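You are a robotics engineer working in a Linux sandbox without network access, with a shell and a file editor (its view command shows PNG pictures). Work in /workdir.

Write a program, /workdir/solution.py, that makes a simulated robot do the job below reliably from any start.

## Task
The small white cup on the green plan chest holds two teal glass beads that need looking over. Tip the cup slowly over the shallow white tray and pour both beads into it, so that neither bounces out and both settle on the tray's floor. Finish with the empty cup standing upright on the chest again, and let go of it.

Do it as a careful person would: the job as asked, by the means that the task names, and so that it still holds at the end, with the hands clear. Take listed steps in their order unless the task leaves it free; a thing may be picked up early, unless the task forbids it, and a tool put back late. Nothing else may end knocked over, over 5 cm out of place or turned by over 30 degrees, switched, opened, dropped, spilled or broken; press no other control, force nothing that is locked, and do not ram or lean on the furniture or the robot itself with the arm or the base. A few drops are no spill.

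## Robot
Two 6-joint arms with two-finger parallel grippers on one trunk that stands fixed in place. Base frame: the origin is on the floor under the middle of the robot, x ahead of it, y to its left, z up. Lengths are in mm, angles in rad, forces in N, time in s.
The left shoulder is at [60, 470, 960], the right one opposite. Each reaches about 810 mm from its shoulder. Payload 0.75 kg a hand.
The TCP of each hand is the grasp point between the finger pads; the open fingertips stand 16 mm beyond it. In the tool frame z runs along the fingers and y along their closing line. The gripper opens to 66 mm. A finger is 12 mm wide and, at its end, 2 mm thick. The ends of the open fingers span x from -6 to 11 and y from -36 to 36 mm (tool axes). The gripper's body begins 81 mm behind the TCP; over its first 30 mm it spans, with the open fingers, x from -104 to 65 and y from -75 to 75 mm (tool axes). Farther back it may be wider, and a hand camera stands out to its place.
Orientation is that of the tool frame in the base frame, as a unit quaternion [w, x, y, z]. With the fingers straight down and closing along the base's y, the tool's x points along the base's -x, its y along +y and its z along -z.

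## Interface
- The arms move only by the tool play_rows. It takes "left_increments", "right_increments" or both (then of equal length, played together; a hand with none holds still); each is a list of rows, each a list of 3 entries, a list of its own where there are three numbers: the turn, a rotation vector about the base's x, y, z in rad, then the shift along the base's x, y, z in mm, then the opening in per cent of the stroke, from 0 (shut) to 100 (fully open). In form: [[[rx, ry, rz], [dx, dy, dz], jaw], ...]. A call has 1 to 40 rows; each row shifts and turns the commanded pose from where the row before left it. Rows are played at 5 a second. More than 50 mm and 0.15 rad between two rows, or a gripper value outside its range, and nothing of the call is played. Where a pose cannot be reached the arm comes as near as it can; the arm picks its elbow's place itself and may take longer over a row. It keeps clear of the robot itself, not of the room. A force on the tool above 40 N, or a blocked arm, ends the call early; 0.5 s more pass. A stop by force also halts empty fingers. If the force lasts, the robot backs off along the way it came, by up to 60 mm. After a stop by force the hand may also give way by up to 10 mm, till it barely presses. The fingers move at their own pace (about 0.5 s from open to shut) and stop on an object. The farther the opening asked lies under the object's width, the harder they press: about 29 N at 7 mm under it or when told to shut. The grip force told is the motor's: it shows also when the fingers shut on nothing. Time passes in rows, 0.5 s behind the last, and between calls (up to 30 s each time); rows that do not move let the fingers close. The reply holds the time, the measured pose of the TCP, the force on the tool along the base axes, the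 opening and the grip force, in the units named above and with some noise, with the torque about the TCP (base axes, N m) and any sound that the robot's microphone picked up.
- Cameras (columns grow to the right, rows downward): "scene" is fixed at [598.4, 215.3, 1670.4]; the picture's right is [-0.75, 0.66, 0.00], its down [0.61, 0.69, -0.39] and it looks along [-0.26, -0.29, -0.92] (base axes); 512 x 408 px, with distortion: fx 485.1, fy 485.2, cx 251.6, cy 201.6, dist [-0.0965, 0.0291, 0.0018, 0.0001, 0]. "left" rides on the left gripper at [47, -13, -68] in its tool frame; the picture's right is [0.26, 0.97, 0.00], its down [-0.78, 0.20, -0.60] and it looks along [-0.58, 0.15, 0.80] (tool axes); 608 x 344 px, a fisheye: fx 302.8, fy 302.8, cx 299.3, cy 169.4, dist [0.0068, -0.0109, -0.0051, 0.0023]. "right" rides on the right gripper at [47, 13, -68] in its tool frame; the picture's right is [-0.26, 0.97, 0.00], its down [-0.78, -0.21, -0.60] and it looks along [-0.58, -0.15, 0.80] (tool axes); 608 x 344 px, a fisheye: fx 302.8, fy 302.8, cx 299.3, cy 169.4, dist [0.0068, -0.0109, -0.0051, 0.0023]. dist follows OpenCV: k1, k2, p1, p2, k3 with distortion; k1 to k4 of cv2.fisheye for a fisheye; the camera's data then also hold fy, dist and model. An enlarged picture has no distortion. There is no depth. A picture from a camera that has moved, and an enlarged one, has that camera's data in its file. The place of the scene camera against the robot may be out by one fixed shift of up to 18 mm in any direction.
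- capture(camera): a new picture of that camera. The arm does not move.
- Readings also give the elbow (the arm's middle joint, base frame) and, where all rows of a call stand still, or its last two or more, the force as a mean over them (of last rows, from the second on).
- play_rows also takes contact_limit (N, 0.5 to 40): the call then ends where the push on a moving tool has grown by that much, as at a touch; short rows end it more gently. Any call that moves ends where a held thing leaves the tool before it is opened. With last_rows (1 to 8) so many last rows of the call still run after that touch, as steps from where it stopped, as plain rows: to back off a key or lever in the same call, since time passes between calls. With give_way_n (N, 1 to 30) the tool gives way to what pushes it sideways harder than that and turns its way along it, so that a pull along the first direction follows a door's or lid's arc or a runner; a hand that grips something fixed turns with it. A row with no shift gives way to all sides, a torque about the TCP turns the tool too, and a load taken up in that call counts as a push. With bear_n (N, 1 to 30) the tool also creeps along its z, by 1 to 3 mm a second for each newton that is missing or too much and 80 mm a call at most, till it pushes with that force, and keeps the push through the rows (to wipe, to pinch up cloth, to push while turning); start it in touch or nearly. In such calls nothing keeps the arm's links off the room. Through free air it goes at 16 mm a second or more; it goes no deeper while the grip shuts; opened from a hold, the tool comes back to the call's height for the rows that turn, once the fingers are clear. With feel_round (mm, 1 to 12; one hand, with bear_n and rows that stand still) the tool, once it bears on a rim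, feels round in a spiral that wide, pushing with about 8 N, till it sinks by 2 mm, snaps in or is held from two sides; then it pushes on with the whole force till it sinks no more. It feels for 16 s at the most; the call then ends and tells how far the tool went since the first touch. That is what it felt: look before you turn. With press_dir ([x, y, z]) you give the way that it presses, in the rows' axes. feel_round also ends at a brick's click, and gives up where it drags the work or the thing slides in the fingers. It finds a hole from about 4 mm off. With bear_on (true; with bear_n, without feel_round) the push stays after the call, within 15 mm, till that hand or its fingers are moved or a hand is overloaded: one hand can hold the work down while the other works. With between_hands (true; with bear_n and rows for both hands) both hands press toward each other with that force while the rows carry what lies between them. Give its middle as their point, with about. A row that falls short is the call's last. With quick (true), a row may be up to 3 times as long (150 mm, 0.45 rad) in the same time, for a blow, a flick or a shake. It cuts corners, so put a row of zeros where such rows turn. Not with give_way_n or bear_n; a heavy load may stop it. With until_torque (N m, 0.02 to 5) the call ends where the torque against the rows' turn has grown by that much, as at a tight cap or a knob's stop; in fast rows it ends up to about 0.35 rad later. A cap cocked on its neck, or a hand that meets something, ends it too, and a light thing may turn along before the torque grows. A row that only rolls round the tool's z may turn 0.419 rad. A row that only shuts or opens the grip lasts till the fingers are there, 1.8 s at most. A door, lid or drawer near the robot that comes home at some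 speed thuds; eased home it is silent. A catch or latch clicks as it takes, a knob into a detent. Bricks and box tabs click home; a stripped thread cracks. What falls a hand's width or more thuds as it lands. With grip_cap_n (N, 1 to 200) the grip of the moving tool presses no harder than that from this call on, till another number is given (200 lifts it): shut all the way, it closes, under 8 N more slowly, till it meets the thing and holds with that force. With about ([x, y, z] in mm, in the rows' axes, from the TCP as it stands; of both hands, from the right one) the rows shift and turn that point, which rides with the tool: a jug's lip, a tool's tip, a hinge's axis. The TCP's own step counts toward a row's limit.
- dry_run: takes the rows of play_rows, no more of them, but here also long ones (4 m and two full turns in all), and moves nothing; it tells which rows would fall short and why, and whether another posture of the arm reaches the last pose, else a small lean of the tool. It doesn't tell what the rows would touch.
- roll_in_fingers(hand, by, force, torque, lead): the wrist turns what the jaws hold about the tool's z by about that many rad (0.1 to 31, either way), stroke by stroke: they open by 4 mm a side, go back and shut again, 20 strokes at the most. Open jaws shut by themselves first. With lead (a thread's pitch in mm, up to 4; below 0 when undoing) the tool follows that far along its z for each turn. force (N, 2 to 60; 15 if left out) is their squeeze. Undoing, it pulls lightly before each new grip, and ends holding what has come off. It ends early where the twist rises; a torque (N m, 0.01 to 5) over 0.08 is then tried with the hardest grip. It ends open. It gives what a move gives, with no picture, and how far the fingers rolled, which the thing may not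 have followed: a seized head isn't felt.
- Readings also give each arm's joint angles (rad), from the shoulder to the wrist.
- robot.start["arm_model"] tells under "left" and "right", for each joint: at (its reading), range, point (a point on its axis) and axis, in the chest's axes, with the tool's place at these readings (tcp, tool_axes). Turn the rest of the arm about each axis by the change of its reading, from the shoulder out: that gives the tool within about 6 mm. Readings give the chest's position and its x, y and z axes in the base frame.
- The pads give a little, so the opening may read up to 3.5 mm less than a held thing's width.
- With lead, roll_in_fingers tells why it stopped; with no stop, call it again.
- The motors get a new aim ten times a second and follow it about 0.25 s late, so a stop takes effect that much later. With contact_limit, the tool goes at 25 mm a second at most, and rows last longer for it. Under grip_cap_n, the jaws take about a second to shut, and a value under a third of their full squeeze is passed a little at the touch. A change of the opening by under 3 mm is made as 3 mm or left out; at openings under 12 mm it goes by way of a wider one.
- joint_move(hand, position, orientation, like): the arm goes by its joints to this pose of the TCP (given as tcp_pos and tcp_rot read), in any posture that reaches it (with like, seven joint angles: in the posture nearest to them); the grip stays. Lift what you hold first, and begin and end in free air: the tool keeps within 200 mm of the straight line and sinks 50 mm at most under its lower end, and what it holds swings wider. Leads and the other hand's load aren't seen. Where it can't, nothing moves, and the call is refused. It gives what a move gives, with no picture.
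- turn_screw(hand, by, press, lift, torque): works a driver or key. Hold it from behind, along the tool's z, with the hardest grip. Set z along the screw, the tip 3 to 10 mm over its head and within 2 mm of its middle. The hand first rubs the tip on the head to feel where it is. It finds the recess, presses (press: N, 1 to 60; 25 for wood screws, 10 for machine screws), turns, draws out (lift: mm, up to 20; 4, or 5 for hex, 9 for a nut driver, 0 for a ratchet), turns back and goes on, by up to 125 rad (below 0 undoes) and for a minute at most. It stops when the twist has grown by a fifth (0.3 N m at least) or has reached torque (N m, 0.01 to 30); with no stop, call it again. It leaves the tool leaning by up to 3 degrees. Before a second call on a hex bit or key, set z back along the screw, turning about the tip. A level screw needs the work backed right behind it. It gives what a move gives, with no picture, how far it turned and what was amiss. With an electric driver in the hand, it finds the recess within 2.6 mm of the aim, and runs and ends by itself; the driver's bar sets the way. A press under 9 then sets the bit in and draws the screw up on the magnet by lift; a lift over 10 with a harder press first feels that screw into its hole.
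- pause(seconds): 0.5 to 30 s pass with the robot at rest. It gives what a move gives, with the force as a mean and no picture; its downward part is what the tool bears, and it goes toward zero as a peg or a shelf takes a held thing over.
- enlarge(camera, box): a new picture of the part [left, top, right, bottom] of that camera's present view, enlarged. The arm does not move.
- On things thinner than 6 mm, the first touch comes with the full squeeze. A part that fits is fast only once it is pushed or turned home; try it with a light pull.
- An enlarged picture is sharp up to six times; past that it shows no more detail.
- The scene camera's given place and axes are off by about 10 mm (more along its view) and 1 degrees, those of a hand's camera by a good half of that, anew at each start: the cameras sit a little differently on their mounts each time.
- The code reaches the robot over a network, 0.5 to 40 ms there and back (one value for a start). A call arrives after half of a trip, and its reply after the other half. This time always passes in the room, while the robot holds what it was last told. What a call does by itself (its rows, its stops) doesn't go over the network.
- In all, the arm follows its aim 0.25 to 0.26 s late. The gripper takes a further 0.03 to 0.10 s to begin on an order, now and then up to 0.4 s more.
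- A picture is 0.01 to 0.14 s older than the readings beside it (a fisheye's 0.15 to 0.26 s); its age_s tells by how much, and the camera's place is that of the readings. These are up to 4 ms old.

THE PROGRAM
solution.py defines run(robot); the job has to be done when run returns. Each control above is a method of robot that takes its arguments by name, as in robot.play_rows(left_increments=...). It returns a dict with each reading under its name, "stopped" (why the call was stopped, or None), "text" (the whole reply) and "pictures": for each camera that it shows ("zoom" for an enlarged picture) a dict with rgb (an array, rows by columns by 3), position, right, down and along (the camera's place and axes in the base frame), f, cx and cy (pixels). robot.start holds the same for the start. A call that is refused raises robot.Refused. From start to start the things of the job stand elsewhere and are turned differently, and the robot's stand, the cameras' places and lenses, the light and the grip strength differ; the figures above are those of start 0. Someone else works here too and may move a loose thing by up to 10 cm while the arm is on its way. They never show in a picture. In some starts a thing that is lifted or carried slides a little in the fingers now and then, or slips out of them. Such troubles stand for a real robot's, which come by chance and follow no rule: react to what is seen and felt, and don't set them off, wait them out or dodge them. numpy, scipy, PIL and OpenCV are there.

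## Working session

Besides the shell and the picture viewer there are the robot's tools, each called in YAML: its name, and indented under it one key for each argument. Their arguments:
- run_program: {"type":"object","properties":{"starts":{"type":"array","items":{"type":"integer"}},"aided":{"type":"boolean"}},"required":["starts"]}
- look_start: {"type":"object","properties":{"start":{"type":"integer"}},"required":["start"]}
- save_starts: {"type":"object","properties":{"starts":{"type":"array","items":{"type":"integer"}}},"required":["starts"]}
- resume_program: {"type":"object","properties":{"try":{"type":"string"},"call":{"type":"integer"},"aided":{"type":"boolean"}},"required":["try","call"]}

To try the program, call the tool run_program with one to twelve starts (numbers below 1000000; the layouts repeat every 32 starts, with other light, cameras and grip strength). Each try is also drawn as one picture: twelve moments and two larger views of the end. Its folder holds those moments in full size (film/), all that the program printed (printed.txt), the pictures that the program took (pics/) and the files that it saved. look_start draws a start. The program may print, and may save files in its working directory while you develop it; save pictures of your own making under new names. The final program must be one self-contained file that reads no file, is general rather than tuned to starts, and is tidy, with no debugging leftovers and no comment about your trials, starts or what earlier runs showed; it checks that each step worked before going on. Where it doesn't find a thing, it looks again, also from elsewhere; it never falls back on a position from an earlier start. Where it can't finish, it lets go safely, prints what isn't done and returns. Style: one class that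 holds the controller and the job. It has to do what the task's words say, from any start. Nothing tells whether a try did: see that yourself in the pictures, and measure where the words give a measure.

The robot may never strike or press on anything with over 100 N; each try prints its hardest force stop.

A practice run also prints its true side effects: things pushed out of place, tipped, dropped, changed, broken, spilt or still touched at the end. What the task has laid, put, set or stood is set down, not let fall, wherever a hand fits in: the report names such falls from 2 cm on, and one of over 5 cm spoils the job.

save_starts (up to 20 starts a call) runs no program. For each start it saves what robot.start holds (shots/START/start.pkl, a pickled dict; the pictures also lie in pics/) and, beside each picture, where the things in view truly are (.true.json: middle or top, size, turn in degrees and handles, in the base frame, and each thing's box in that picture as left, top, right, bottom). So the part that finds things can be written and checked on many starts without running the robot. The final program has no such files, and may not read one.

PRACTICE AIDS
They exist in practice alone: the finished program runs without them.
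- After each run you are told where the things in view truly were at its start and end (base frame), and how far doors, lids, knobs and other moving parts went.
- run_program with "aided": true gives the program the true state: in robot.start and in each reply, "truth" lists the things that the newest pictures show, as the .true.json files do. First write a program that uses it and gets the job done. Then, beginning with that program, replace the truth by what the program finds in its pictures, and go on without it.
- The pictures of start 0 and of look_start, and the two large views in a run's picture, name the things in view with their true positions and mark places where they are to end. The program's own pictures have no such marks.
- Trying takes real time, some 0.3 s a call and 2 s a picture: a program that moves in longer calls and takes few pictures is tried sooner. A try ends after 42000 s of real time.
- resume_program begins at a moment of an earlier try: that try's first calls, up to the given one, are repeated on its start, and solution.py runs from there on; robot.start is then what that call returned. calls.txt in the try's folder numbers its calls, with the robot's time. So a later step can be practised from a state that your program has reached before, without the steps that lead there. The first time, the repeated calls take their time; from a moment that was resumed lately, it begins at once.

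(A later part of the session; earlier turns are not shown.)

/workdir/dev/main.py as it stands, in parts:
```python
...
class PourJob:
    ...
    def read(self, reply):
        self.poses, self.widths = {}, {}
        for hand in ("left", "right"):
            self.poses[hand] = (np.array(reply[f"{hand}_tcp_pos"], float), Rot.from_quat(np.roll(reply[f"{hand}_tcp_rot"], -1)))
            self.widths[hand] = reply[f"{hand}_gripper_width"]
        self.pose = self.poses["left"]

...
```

```bash
cd /workdir; cat > dev/sum.py <<'E'
import sys,glob,re
for f in sorted(glob.glob('/workdir/runs/%s_start*/out.txt'%sys.argv[1])):
    L=open(f).read().split('\n'); o=[]; F=0; E=0
    for l in L:
        m=re.match(r'#(\d+) (\S*) (\w+) (\w+) q (\S+)',l)
        if m: o.append('%s:%s%s%s'%(m[1],m[3][0],m[4][0].upper(),m[5][1:] if m[5][0]=='0' else '1'))
        elif re.match(r'#\d+ beads',l): w=l.split(); o.append('%s:B%s=%s'%(w[0][1:],w[2][0],w[3]))
        elif l.startswith('cal'): o.append('cal'+l[4:8])
        elif l.startswith('pinch'): w=l.split(); o.append('(%s,%s,%s)'%(w[2],w[4],w[6]))
        elif l.startswith('  mv'): F=max(F,int(re.search(r' F (\d+)',l)[1]))
        elif re.search('heard|STOP|Setback|Done|Not done|Error',l): o.append('['+l.strip()[:70 if 'Done' not in l else 4]+']')
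    print(f.split('start')[1].split('/')[0],'F',F,*o)
E
python dev/sum.py 013; cut -c1-170 runs/013_start33/out.txt
```

```text
33 F 27 0:sC.98 1:sT.86 cal0.98 2:lC1 3:rT.93 4:rC.76 (22,48,-32) 5:lC.86 (22,48,-32) 6:lC.81 7:lC.75 8:lC.83 9:rT.68 10:rC.74 [heard: thud, thud] 11:rT.92 12:Br=2 13:lC.78 14:lC.88 [Done]
46 F 27 0:sC1 1:sT.90 cal0.99 2:lC.97 3:rT.67 4:rT.62 5:rT.44 6:rT.33 7:rC.89 (22,48,-35) 8:lC.81 (22,48,-35) 9:lC.71 10:lC.74 11:lC.75 12:rT.62 13:rC.68 [heard: thud, thud] 14:rT.65 15:Br=2 16:lC.58 17:lC.88 [Done]
51 F 27 0:sC.99 1:sT.73 2:sT.46 3:sT.49 4:sT.72 cal0.99 5:lC1 6:rT.80 7:rC.85 (26,48,-35) 8:lC.76 (30,48,-35) 9:lC.84 10:lC.90 11:lC.93 12:rT.64 13:rC.47 14:rC.62 [heard: thud] 15:rT.75 16:Br=2 17:lC.90 18:lC.80 [Done]
59 F 23 0:sC.97 1:sT.93 cal0.99 2:lC.98 3:rT.93 4:rC.91 (22,48,-35) 5:lC.80 (18,48,-35) 6:lC.74 7:lC.86 8:lC.80 9:rT.73 10:rC.49 11:rC.54 12:sT.88 13:sC.61 [heard: thud] 14:rT.96 15:Br=2 16:lC.87 17:lC.73 [Done]
63 F 30 0:sC1 1:sT.96 cal0.98 2:lC.97 3:rT.94 4:rC.91 (22,48,-30) 5:lC.79 (22,48,-30) 6:lC.74 7:lC.80 8:lC.79 9:rT.71 10:rC.66 [heard: thud, thud] 11:rT.94 12:Br=2 13:lC.82 14:lC.83 [Done]
76 F 30 0:sC1 1:sT.91 cal0.98 2:lC.97 3:rT.95 4:rC.91 (22,48,-36) 5:lC.82 (22,48,-36) 6:lC.75 7:lC.74 8:lC.82 9:rT.69 10:rC.66 [heard: thud, thud] 11:rT.93 12:Br=2 13:lC.75 14:lC.88 [Done]
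85 F 35 0:sC.99 1:sT.90 cal1.00 2:lC1 3:rT.96 4:rC.94 (17,50,-36) 5:lC.89 (20,54,-34) 6:lC.79 7:lC.90 8:lC.75 9:rT.80 10:rC.39 11:rC.57 12:rT.96 13:Br=2 14:lC.75 15:lC.85 [Done]
94 F 30 0:sC.99 1:sT.79 2:sT.78 3:sT.52 4:sT.57 cal0.98 5:lC.97 6:rT.97 7:rC.93 (17,50,-36) 8:lC.77 (20,54,-33) 9:lC.71 10:lC.92 11:lC.81 12:rT.72 13:rC.58 14:rT.91 15:Br=2 16:lC.81 17:lC.78 [Done]
#0 look_round<survey scene cup q 0.98 [633. 101. 860.] d [-4.1  3.8 40.4] ang 0.4
#1 look_round<survey scene tray q 0.86 [495.  -8. 841.] d [ -2.9  -7.5 -26.3] ang 0.2
  mv t8 look_from<survey [ 495.  200. 1010.] err [-0.  -0.6  5.7] F 19 w 66.0 q [ 66.   2.  80. -10.]
cal 0.98 [10.5  3.3 -9. ]
#2 see_cup<survey left cup q 1.00 [637. 103. 849.] d [  3.6   1.8 -11.9] ang 3.8
#3 survey right tray q 0.93 [478. -20. 808.] d [ 8.4  7.3 -6.4] ang 4.3
     truth [('glaz', [629.0, 106.0, 808.0], 0), ('deve', [491.0, -5.0, 801.0], 0), ('barr', [636.0, 112.0, 787.0], 0), ('barr', [623.0, 100.0, 787.0], 0)]
#4 survey right cup q 0.76 [620.  84. 813.] d [-0.6 -6.1  9.3] ang 3.9
reg [496.  -1. 832.] d [ 1.3  6.2 -9.2] yaw 51
pinch az 22 slant 48 overlap -32
  mv t16 pick_up [603. 124. 896.] err [-0.7  0.2  2.4] F 8 w 34.0 q [ 79. -61.  26.  60.]
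#5 see_cup<pick_up left cup q 0.86 [619.  88. 845.] d [-17.5 -14.7  -4. ] ang 1.0
pinch az 22 slant 48 overlap -32
  mv t18 pick_up [600. 114. 885.] err [-1.4  0.3 -1.7] F 18 w 34.0 q [ 78. -60.  26.  59.]
#6 see_cup<pick_up left cup q 0.81 [618.  90. 842.] d [-1.5  1.2 -2.7] ang 0.9
  mv t21 pick_up [621. 111. 862.] err [-0.8 -0.  -1.9] F 19 w 34.0 q [ 72. -56.  25.  55.]
  mv t22 pick_up [631. 111. 842.] err [ 0.7 -1.3  4. ] F 20 w 33.8 q [ 69. -58.  24.  57.]
  mv t24 pick_up [631. 111. 842.] err [ 0.7 -1.4  3.6] F 10 w 33.8 q [ 68. -57.  24.  56.]
     truth [('glaz', [629.0, 106.0, 808.0], 0), ('deve', [491.0, -5.0, 801.0], 0), ('barr', [636.0, 112.0, 787.0], 0)]
wait 0.0 w 7.9
     truth [('glaz', [632.0, 104.0, 808.0], 1), ('deve', [491.0, -5.0, 801.0], 0)]
  mv t27 pick_up [632. 110. 864.] err [-1.8  1.7 -9.5] F 10 w 5.6 q [ 68. -52.  25.  50.]
  mv t29 pick_up [630. 112. 919.] err [-1.3 -0.6 -1.6] F 9 w 5.6 q [ 66. -40.  31.  37.]
#7 check_hold<check_hold<pick_up left cup q 0.75 [619.  87. 913.] d [ 4.8 -2.8 -2.9] ang 12.5
held [ -1.2 -27.   -0.7] [-32.7   9.4 -46.1]
  mv t35 carry_to_tray<pour [459. -13. 927.] err [-0.3 -0.4  2.1] F 19 w 5.6 q [ 71. -53.  46.  63.]
  mv t41 carry_to_tray<pour [459. -13. 942.] err [ 0.2 -1.9  1.5] F 4 w 5.6 q [  99. -156.   54.   84.]
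#8 check_hold<check_hold<tip<pour left cup q 0.83 [456. -19. 916.] d [-0.3  0.  -0. ] ang 0.6
held [ -1.4 -27.   -0.9] [-32.5   9.  -46.3]
#9 tip<pour right tray q 0.68 [478. -20. 807.] d [-0.1  0.2 -0.5] ang 0.5
     truth [('glaz', [507.0, -8.0, 918.0], 77), ('deve', [491.0, -5.0, 801.0], 0), ('barr', [517.0, 4.0, 903.0], 116), ('barr', [517.0, -10.0, 898.0], 108)]
#10 tip<pour right cup q 0.74 [468. -21. 910.] d [ 4.7  0.9 13.7] ang 1.0
reg [475. -17. 814.] d [ -3.7  -0.7 -14. ] yaw 51
  mv t47 tip<pour [455. -14. 911.] err [ 0.3 -0.7  1.1] F 15 w 5.6 q [  99. -157.   59.   86.]
    heard: thud, thud
  mv t58 tip<pour [455. -14. 938.] err [-1.6 -0.3 -0.5] F 15 w 5.6 q [  99. -154.   56.  -32.]
wait None w 5.6
     truth [('glaz', [506.0, 12.0, 972.0], 133), ('deve', [491.0, -5.0, 801.0], 0), ('barr', [494.0, -8.0, 785.0], 180), ('barr', [469.0, 0.0, 787.0], 90)]
  mv t64 tip<pour [455. -14. 911.] err [1.9 1.7 1.6] F 17 w 5.6 q [  99. -158.   59.   86.]
  mv t65 retrace<pour [455. -14. 936.] err [-0.8  0.8 -0.8] F 18 w 5.6 q [ 100. -156.   57.   85.]
  mv t70 retrace<pour [459. -13. 927.] err [-2.1  0.8 -5.3] F 21 w 5.6 q [ 72. -52.  47.  63.]
  mv t74 retrace<pour [632. 110. 919.] err [ 0.8  2.3 -3.7] F 21 w 5.6 q [ 66. -42.  30.  39.]
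#11 count_beads<count_beads<pour right tray q 0.92 [478. -20. 808.] d [-0.5 -0.2  0.4] ang 0.6
     truth [('glaz', [639.0, 99.0, 876.0], 11), ('deve', [491.0, -5.0, 801.0], 0), ('barr', [494.0, -8.0, 785.0], 180), ('barr', [469.0, 0.0, 787.0], 90)]
#12 beads right 2
#13 check_hold<check_hold<set_down left cup q 0.78 [623.  88. 910.] d [ 0.4  0.5 -0.7] ang 1.0
held [ -0.8 -26.5  -0.3] [-32.8   9.9 -45.9]
  mv t79 set_down [627. 112. 859.] err [-1.  -0.2 -0.4] F 27 w 5.6 q [ 56. -26.  41.  23.]
  mv t81 set_down [627. 112. 839.] err [ 1.  -1.5  8.1] F 9 w 5.6 q [ 57. -28.  38.  26.]
     truth [('glaz', [625.0, 98.0, 808.0], 1), ('deve', [491.0, -5.0, 801.0], 0), ('barr', [494.0, -8.0, 785.0], 180), ('barr', [469.0, 0.0, 787.0], 90)]
wait 52.0 w 34.6
     truth [('glaz', [623.0, 97.0, 809.0], 2), ('deve', [491.0, -5.0, 801.0], 0), ('barr', [494.0, -8.0, 785.0], 180), ('barr', [469.0, 0.0, 787.0], 90)]
  mv t86 let_go<set_down [601. 111. 894.] err [ 0.8 -1.1  2.7] F 25 w 34.6 q [ 64. -28.  40.  28.]
#14 see_cup<set_down left cup q 0.88 [618.  86. 845.] d [ 0.2 -1.2  2.4] ang 2.5
  mv t89 look_from<withdraw [483. 189. 995.] err [-0.2 -0.4  5.9] F 8 w 65.6 q [ 70.   2.  77. -10.]
Done: both beads lie in the tray and the cup stands on the chest.
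```

```bash
cd /workdir; wc -l dev/main.py dev/debug.py; sed -n 1,420p dev/main.py
```

```text
  815 dev/main.py
   49 dev/debug.py
  864 total
"""Pour the beads from the cup into the tray and stand the cup back on the chest.

The cup is wider than the gripper opens, so the left hand pinches its wall at the rim and pours by rolling its
wrist. The arm's readings are some way off its true pose, so every close move is measured by a camera: the left
one finds the cup against the fingers, the right one finds the held cup against the tray.

A pose is a pair of a place (mm) and a rotation. The cup's and the tray's frames lie in the middle of their rims.
"""
import cv2
import numpy as np
from scipy.spatial.transform import Rotation as Rot

X, Y, Z = np.eye(3)
LEVEL = Rot.identity()


# ---------------------------------------------------------------- poses

def unit(v):
    return v / np.maximum(np.linalg.norm(v, axis=-1, keepdims=True), 1e-9)


def heading(azimuth):
    return np.array([np.cos(azimuth), np.sin(azimuth), 0.0])


def azimuth_of(v):
    return np.arctan2(v[1], v[0])


def aim(azimuth, dip, roll=0.0):
    """The tool pointing along an azimuth and dipping below the level; at roll 0 its camera is underneath."""
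    return Rot.from_euler("ZYZ", [azimuth, np.pi / 2 + dip, roll])


def swing(a, b):
    """The shortest rotation that takes direction a to direction b."""
    return Rot.from_rotvec(unit(np.cross(a, b)) * np.arccos(np.clip(a @ b, -1, 1)))


def tilt_of(turn):
    return swing(Z, turn.apply(Z))


def placed(pose, points):
    return pose[0] + pose[1].apply(points)


def chain(a, b):
    return placed(a, b[0]), a[1] * b[1]


def inverse(pose):
    return -pose[1].inv().apply(pose[0]), pose[1].inv()


def raised(pose, height):
    return pose[0] + height * Z, pose[1]


def drawn_back(pose, over, back):
    """A pose of the tool, moved away from its camera's side and back along its fingers."""
    return placed(pose, [-over, 0, -back]), pose[1]


def between(a, b, shift, spin):
    """Poses from a (left out) to b, at most `shift` mm and `spin` rad apart."""
    turn = (b[1] * a[1].inv()).as_rotvec()
    n = int(np.ceil(max(np.linalg.norm(b[0] - a[0]) / shift, np.linalg.norm(turn) / spin, 1e-6)))
    return [(a[0] + (b[0] - a[0]) * k / n, Rot.from_rotvec(turn * k / n) * a[1]) for k in range(1, n + 1)]


def rows_through(poses, jaw):
    return [[(b[1] * a[1].inv()).as_rotvec().tolist(), (b[0] - a[0]).tolist(), jaw] for a, b in zip(poses, poses[1:])]


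# ---------------------------------------------------------------- the left arm

SHOULDER = np.array([60.0, 470.0, 960.0])
UPPER_ARM, FOREARM, HAND, KINK = np.hypot(300, 60), 300.0, 199.7, np.arctan2(60, 300)
SAG = np.array([0, -0.029, -0.008, 0, 0, 0])                  # mean lead of command over reading, rad
PLAY = np.array([0.0025, 0.022, 0.008, 0.004, 0.003, 0.003])  # further lead that friction asks for, rad


def joints_for(pose):
    """The six joint angles for a pose of the TCP; an arm that is too short points at it."""
    wrist = placed(pose, -HAND * Z) - SHOULDER
    span = min(np.linalg.norm(wrist), UPPER_ARM + FOREARM - 0.01)
    slope = np.arctan2(np.hypot(*wrist[:2]), wrist[2])
    upper = slope - np.arccos((UPPER_ARM ** 2 + span ** 2 - FOREARM ** 2) / (2 * UPPER_ARM * span)) - KINK
    fore = slope + np.arccos((FOREARM ** 2 + span ** 2 - UPPER_ARM ** 2) / (2 * FOREARM * span))
    m = (Rot.from_euler("ZY", [azimuth_of(wrist), fore]).inv() * pose[1]).as_matrix()
    return np.array([-azimuth_of(wrist), upper, fore - upper, -np.arctan2(m[1, 2], m[0, 2]),
                     np.arccos(np.clip(m[2, 2], -1, 1)), -np.arctan2(m[2, 1], -m[2, 0])])


def pose_at(q):
    upper, fore = Rot.from_euler("ZY", [-q[0], q[1] + KINK]), Rot.from_euler("ZY", [-q[0], q[1] + q[2]])
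    turn = fore * Rot.from_euler("ZYZ", [-q[3], q[4], -q[5]])
    return SHOULDER + upper.apply(UPPER_ARM * Z) + fore.apply(FOREARM * Z) + turn.apply(HAND * Z), turn


def strain(pose):
    """By how many degrees a pose is too near a straight elbow, a straight wrist or the end of the forearm's turn.

    Near a straight elbow the joints' friction alone reads as a force that stops the arm.
    """
    q = np.degrees(joints_for(pose))
    return max(55 - q[2], 0) + 2 * max(24 - q[4], 0) + 2 * max(abs(q[3] + 80) - 80, 0)


# ---------------------------------------------------------------- shapes

CUP_HEIGHT, CUP_RADIUS, CUP_MOUTH, CUP_LEAN = 64.0, 33.5, 26.1, np.radians(11)
TRAY_HALF, TRAY_HEIGHT, TRAY_CORNER, TRAY_WALL = np.array([110.0, 85.0]), 50.0, 22.0, 3.0
BEAD_RADIUS, BEADS = 8.0, 2
ANY, DARKER_OUT, BRIGHTER_OUT = 0, -1, 1


def outline(half_x, half_y, radius, z):
    """Points round a level rectangle with round corners; a circle if all three lengths are equal."""
    angle = (np.arange(48) + 0.5) * np.pi / 24
    c, s = np.cos(angle), np.sin(angle)
    return np.column_stack([np.sign(c) * (half_x - radius) + radius * c,
                            np.sign(s) * (half_y - radius) + radius * s, np.full(48, z)])


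def tray_ring(inset, z):
    return outline(*(TRAY_HALF - inset), TRAY_CORNER - inset, z)


def finger_ring(side, opening, back):
    """A finger's cross-section `back` mm behind its tip, in the tool frame."""
    low, high = -1.2 - 0.34 * back, 8.6 + 0.23 * back
    inner, outer = opening / 2 + 0.3 + 0.1 * back, opening / 2 + 1.8 + 0.41 * back
    return np.array([[x, side * y, 16 - back] for x, y in ((low, inner), (high, inner), (high, outer), (low, outer))])


# A body is convex and spanned by a stack of rings; "side" and "top" tell which way its edges' contrast goes.
CUP = dict(rings=np.array([outline(r, r, r, z) for r, z in ((22.2, -CUP_HEIGHT), (31.9, -48), (CUP_RADIUS, -16), (30.2, 0))]),
           mouth=outline(CUP_MOUTH, CUP_MOUTH, CUP_MOUTH, 0), side=ANY, top=DARKER_OUT, spacing=3.0)
TRAY = dict(rings=np.array([tray_ring(5, -TRAY_HEIGHT), tray_ring(0, -42), tray_ring(0, 0)]),
            mouth=tray_ring(TRAY_WALL, 0), side=ANY, top=DARKER_OUT, spacing=3.0)


def fingertips(opening):
    return [dict(rings=np.array([finger_ring(side, opening, back) for back in (24, 0)]),
                 side=BRIGHTER_OUT, top=BRIGHTER_OUT, spacing=1.0, cut=True) for side in (-1, 1)]


def hand_points(opening):
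    """Points that fill the left hand, in the tool frame."""
    carriers = 34 + opening / 2
    blocks = (((-30, 30), (-carriers, carriers), (-76, -50)), ((-20, 20), (-77, 77), (-100, -76)),
              ((30, 66), (-36, 4), (-100, -60)), ((-104, -20), (-24, 24), (-111, -85)),
              ((-110, -20), (-24, 24), (-140, -100)), ((-35, 35), (-35, 35), (-230, -100)))
    grids = [np.meshgrid(*[np.linspace(a, b, int((b - a) / 9) + 2) for a, b in block]) for block in blocks]
    return np.vstack([np.stack(grid, axis=-1).reshape(-1, 3) for grid in grids]
                     + [finger_ring(side, opening, back) for side in (-1, 1) for back in range(0, 70, 8)])


def past_wall(tray, points):
    """How far points lie outside the tray's wall, seen from above; negative inside it."""
    corner = np.abs(placed(inverse(tray), points)[..., :2]) - (TRAY_HALF - TRAY_CORNER)
    return np.linalg.norm(np.maximum(corner, 0), axis=-1) + np.minimum(corner.max(axis=-1), 0) - TRAY_CORNER + TRAY_WALL / 2


def shortfall(tray, points, margin):
    """How far points must rise to clear the tray and the chest's top by `margin`."""
    drop = np.clip(3 * (np.abs(past_wall(tray, points)) - margin), 0, TRAY_HEIGHT - TRAY_WALL)
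    return (tray[0][2] - drop + margin - points[:, 2]).max()


def rim_pinch(azimuth, slant):
    """The tool's pose in the cup's frame, with the wall on its left between the fingertips.

    The fingers slant from the vertical by `slant`, and dip as deep as the mouth has room for the inner one.
    """
    chord, tip = 36.0, 10 * np.cos(slant)
    depth = min((chord - tip) * np.tan(np.radians(77) - slant), 17.0)
    forward, left = heading(azimuth), heading(azimuth + np.pi / 2)
    normal = np.cos(CUP_LEAN) * left + np.sin(CUP_LEAN) * Z
    down = np.sin(CUP_LEAN) * left - np.cos(CUP_LEAN) * Z
    along = np.cos(slant) * down + np.sin(slant) * forward
    turn = Rot.from_matrix(np.column_stack([np.cross(normal, along), normal, along]))
    corner = CUP_MOUTH * left + depth * down + (depth / np.tan(np.radians(77) - slant) - tip) / 2 * forward
    return corner - turn.apply([8.6, 0, 16]), turn


# ---------------------------------------------------------------- pictures

def project(cam, points):
    """Pixels of points, for the pinhole, radial and fisheye cameras."""
    rel = np.asarray(points, float) - cam["position"]
    x, y, z = rel @ cam["right"], rel @ cam["down"], rel @ cam["along"]
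    if cam.get("model") == "fisheye":
        r = np.hypot(x, y) + 1e-9
        t = np.minimum(np.arctan2(r, z), 1.5)
        gain = t * np.polyval(np.r_[cam["dist"][::-1], 1], t * t) / r
        u, v = x * gain, y * gain
    else:
        u, v = x / np.maximum(z, 1e-3), y / np.maximum(z, 1e-3)
        if cam.get("model") == "radial":
            k1, k2, p1, p2, k3 = cam["dist"]
            r2 = np.minimum(u * u + v * v, 1.2)
            gain = np.polyval([k3, k2, k1, 1], r2)
            u, v = (u * gain + 2 * p1 * u * v + p2 * (r2 + 2 * u * u),
                    v * gain + 2 * p2 * u * v + p1 * (r2 + 2 * v * v))
    return np.stack([cam["f"] * u + cam["cx"], cam.get("fy", cam["f"]) * v + cam["cy"]], axis=-1)


def pixels_per_mm(cam, point):
    return cam["f"] / np.linalg.norm(point - cam["position"])


def sample(image, uv):
    """Values of an image at pixels, nan outside it."""
    flat = np.asarray(uv, np.float32).reshape(-1, uv.shape[-2], 2)
    values = cv2.remap(image, flat, None, cv2.INTER_LINEAR, borderValue=(np.nan,) * 4)
    return values.reshape(uv.shape[:-1] + image.shape[2:])


def cover(cam, hulls):
    """The mask of a picture's pixels that lie in the convex hull of one of these sets of points."""
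    mask = np.zeros(cam["rgb"].shape[:2], np.uint8)
    for points in hulls:
        cv2.fillConvexPoly(mask, cv2.convexHull(project(cam, points).clip(-9999, 9999).astype(np.int32)), 1)
    return mask


def toned(cam, hidden=None):
    """The picture with its tones (log brightness, greenness, blueness; nan where hidden) and their slopes."""
    r, g, b = np.moveaxis(np.log(cv2.GaussianBlur(cam["rgb"].astype(np.float32), (0, 0), 0.8) + 12), -1, 0)
    tones = np.dstack([(r + g + b) / 3, 3 * (g - r), 1.5 * (b - g)])
    if hidden is not None:
        tones[hidden > 0] = np.nan
    return dict(cam, tones=tones, slopes=np.gradient(tones, axis=(1, 0)))


def edge_strength(cam, uv, normals, polarity):
    """From 0 to 1, how well the picture shows an edge across `normals` at pixels `uv`; nan where hidden."""
    gx, gy = (sample(slope, uv) for slope in cam["slopes"])
    across = gx * normals[..., :1] + gy * normals[..., 1:]
    along = gy * normals[..., :1] - gx * normals[..., 1:]
    size = np.linalg.norm(across, axis=-1)
    size = np.maximum(size - np.linalg.norm(along, axis=-1), 0) * (polarity * across[..., 0] >= -0.25 * size)
    return size / (size + 0.04)


def contour(body, eye):
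    """The edges of a body as seen from `eye` in its frame, in rows of point, tangent, inner point and polarity."""
    rings = body["rings"]
    ahead = np.roll(rings, -1, axis=1)
    middle = rings.mean(axis=(0, 1))
    centres = (rings[:-1] + rings[1:] + ahead[:-1] + ahead[1:]) / 4
    normals = np.cross(ahead[1:] - rings[:-1], rings[1:] - ahead[:-1])
    normals *= np.sign(((centres - middle) * normals).sum(-1, keepdims=True))
    sides = ((eye - centres) * normals).sum(-1) > 0
    foot = sides[0] if body.get("cut") else np.full(rings.shape[1], eye[2] < rings[0, 0, 2])
    facing = np.vstack([foot, sides, np.full(rings.shape[1], eye[2] > rings[-1, 0, 2])])
    edges = [(rings[k, i], ahead[k, i], middle, body["top" if k == len(rings) - 1 and eye[2] > 15 else "side"])
             for k, i in np.argwhere(facing[1:] != facing[:-1])]
    edges += [(rings[k, i], rings[k + 1, i], middle, body["side"])
              for k, i in np.argwhere(sides != np.roll(sides, 1, axis=1))]
    if "mouth" in body and eye[2] > 15:
        edges += [(a, b, np.zeros(3), BRIGHTER_OUT) for a, b in zip(body["mouth"], np.roll(body["mouth"], -1, axis=0))]
    a, b, inner, polarity = map(np.array, zip(*edges))
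    counts = np.maximum(np.round(np.linalg.norm(b - a, axis=1) / body["spacing"]), 1).astype(int)
    i = np.repeat(np.arange(len(a)), counts)
    share = (np.arange(len(i)) - np.repeat(np.cumsum(counts) - counts, counts) + 0.5) / counts[i]
    return np.column_stack([a[i] + share[:, None] * (b - a)[i], unit(b - a)[i], inner[i], polarity[i]])


def drawn(cam, bodies, pose):
    """The contour of bodies in a picture: their own points, pixels, outward normals and polarities."""
    rows = np.vstack([contour(body, placed(inverse(pose), cam["position"])) for body in bodies])
    points = rows[:, :3]
    uv, further, inner = (project(cam, placed(pose, p)) for p in (points, points + 0.1 * rows[:, 3:6], rows[:, 6:9]))
    normals = unit(further - uv)[:, ::-1] * [1, -1]
    normals *= np.sign(((uv - inner) * normals).sum(-1, keepdims=True))
    return points, uv, normals, rows[:, 9]


def scan(cam, bodies, pose, reach, depth):
    """The pose within `reach` mm across the view and `depth` mm along it where the bodies' edges show best."""
    place, turn = pose
    ray = place - cam["position"]
    across = unit(np.cross(cam["down"], ray))
    basis = np.array([across, unit(np.cross(ray, across))])
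    to_pixels = project(cam, place + basis) - project(cam, place)
    grid = np.arange(-reach, reach + 1e-6, max(1.5 / np.linalg.norm(to_pixels[0]), reach / 30))
    shifts = np.stack(np.meshgrid(grid, grid), axis=-1).reshape(-1, 2)
    best = (-1.0, place)
    for farther in np.linspace(-depth, depth, 15):
        moved = place + farther * unit(ray)
        _, uv, normals, polarity = drawn(cam, bodies, (moved, turn))
        keep = slice(None, None, max(1, len(uv) // 70))
        strength = edge_strength(cam, uv[keep] + (shifts @ to_pixels)[:, None], normals[keep], polarity[keep])
        scores = np.nan_to_num(strength, nan=0.15).mean(axis=1)
        if scores.max() > best[0]:
            best = (scores.max(), moved + shifts[scores.argmax()] @ basis * (1 + farther / np.linalg.norm(ray)))
    return best[1], turn


def fit(cam, bodies, pose, reach, wobble):
    """Pull bodies onto the picture's edges, from up to `reach` mm and about `wobble` rad off.

    Returns the share of the visible contour that lies on edges, and the pose.
    """
    scale = pixels_per_mm(cam, pose[0])
    slack, moved = np.r_[np.full(3, 30.0), wobble * np.ones(3)], np.zeros(6)
    for span in np.geomspace(max(reach * scale, 2.5), max(0.6 * scale, 2.0), 7):
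        points, uv, normals, polarity = drawn(cam, bodies, pose)
        offsets = np.linspace(-span, span, 2 * int(2 * span) + 1)
        strength = edge_strength(cam, uv + offsets[:, None, None] * normals, normals, polarity)
        visible = ~np.isnan(strength[len(offsets) // 2])
        strength = np.nan_to_num(strength)
        peak = (strength > np.roll(strength, 1, axis=0)) & (strength >= np.roll(strength, -1, axis=0))
        peak[[0, -1]] = False
        rated = peak * strength * np.exp(-0.5 * (offsets[:, None] / span) ** 2)
        k, i = rated.argmax(axis=0), np.arange(len(uv))
        found = visible & (rated[k, i] > 0.12)
        if found.sum() < 8:
            return 0.0, pose
        before, top, after = (strength[(k + d) % len(offsets), i] for d in (-1, 0, 1))
        miss = offsets[k] + (offsets[1] - offsets[0]) * 0.5 * (after - before) / np.maximum(2 * top - before - after, 1e-6)
        arms = pose[1].apply(points)
        motions = list(np.eye(3)) + [np.cross(axis, arms) for axis in np.eye(3)]
        jacobian = 1e3 * np.column_stack([((project(cam, pose[0] + arms + 1e-3 * m) - uv) * normals).sum(-1) for m in motions])
        change = np.zeros(6)
        for _ in range(6):
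            weighted = jacobian.T * found * top / ((0.3 * span) ** 2 + (miss - jacobian @ change) ** 2)
            change = np.linalg.solve(weighted @ jacobian + np.diag(slack ** -2.0), weighted @ miss - moved / slack ** 2)
        moved += change
        pose = pose[0] + change[:3], Rot.from_rotvec(change[3:]) * pose[1]
    on_edge = found & (top > 0.2) & (np.abs(miss - jacobian @ change) < 0.5 * span)
    return on_edge.sum() / max(visible.sum(), 0.45 * len(uv)), pose


def best_fit(cam, body, guesses, reach, wobble):
    """The quality and pose of the best fit of a body within `reach` mm of one of the guesses."""
    depth = max(reach, np.linalg.norm(guesses[0][0] - cam["position"]) / 15)
    pull = 4 if body is CUP else 8
    best = fit(cam, [body], guesses[0], 3, wobble)
    for guess in guesses + [None]:
        if best[0] < 0.9:
            found = fit(cam, [body], scan(cam, [body], guess or best[1], reach, depth), pull, wobble)
            best = found if found[0] > best[0] + 0.02 else best
    return best


def sightings(cam, body, heights, count=4):
    """The likeliest upright poses of the cup or the tray with its rim at one of these heights, best first."""
    step, oblong = 2.5, body is TRAY
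    reach = int(np.linalg.norm(body["mouth"], axis=1).max() / step) + 3
    grid = np.stack(np.meshgrid(np.arange(150, 1000, step), np.arange(-600, 700, step)), axis=-1)
    rim = np.vstack([np.linspace(a, b, int(np.linalg.norm(b - a) / 2) + 1, endpoint=False)
                     for a, b in zip(body["mouth"], np.roll(body["mouth"], -1, axis=0))])
    white, found = np.nanpercentile(cam["tones"][..., 0], 95), []
    for height in heights:
        plan = sample(cam["tones"], project(cam, np.dstack([grid, np.full(grid.shape[:2], height)])))
        gy, gx = np.nan_to_num(np.gradient(plan, axis=(0, 1)))
        strength = (gx * gx + gy * gy).sum(-1) + 0.04 ** 2
        if oblong:    # edges of either contrast round a bright floor
            fields = (gx * gx - gy * gy).sum(-1) / strength, 2 * (gx * gy).sum(-1) / strength
            weight = cv2.blur(np.exp(np.nan_to_num(plan[..., 0] - white, nan=-0.7)).clip(0, 1), (50, 50))
        else:         # a dark mouth in a bright rim
            fields, weight = (gx[..., 0] / np.sqrt(strength), gy[..., 0] / np.sqrt(strength)), 1.0
        for yaw in np.radians(np.arange(0, 180 if oblong else 1, 5)):
            turn = Rot.from_rotvec(yaw * Z)
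            points = turn.apply(rim)
            way = np.gradient(points, axis=0)
            normal = np.arctan2(-way[:, 0], way[:, 1]) * (2 if oblong else 1)
            cells = tuple(np.round(points[:, 1::-1] / step).astype(int).T + reach)
            score = 0
            for field, shares in zip(fields, (np.cos(normal), np.sin(normal))):
                kernel = np.zeros((2 * reach + 1,) * 2, np.float32)
                np.add.at(kernel, cells, shares / len(points))
                score += weight * cv2.filter2D(field.astype(np.float32), -1, cv2.GaussianBlur(kernel, (3, 3), 0))
            for _ in range(count):
                row, column = np.unravel_index(score.argmax(), score.shape)
                found.append((score[row, column], np.r_[grid[row, column], height], turn))
                score[max(row - 12, 0):row + 13, max(column - 12, 0):column + 13] = 0
    best = []
    for _, place, turn in sorted(found, key=lambda item: -item[0]):
        ray = unit(place - cam["position"])
        if len(best) < count and all(np.linalg.norm(np.cross(ray, other - place)) > 30 for other, _ in best):
            best.append((place, turn))
    return best


def teal_spots(cam, region, point):
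    """How many bead-sized teal spots lie in the hull of the points `region`, at about the distance of `point`."""
    inside = (cover(cam, [region]) > 0) & ~np.isnan(cam["tones"][..., 1])
    if not inside.any():
        return 0
    greenness = np.nan_to_num(cam["tones"][..., 1])
    teal = (inside & (greenness > np.median(greenness[inside]) + 0.6)).astype(np.float32)
    radius = BEAD_RADIUS * pixels_per_mm(cam, point)
    count = 0
    while True:
        _, share, _, spot = cv2.minMaxLoc(cv2.GaussianBlur(teal, (0, 0), radius / 2))
        if share < 0.25:
            return count
        cv2.circle(teal, spot, int(1.3 * radius), 0, -1)
        count += 1


# ---------------------------------------------------------------- the job

class Setback(Exception):
    """A step did not work out; the job goes back to a safe state and tries again."""


class PourJob:
    OPEN, ASTRIDE, SHUT = 100.0, 52.0, 0.0

    def __init__(self, robot):
        self.robot = robot
        self.jaw = self.OPEN
```

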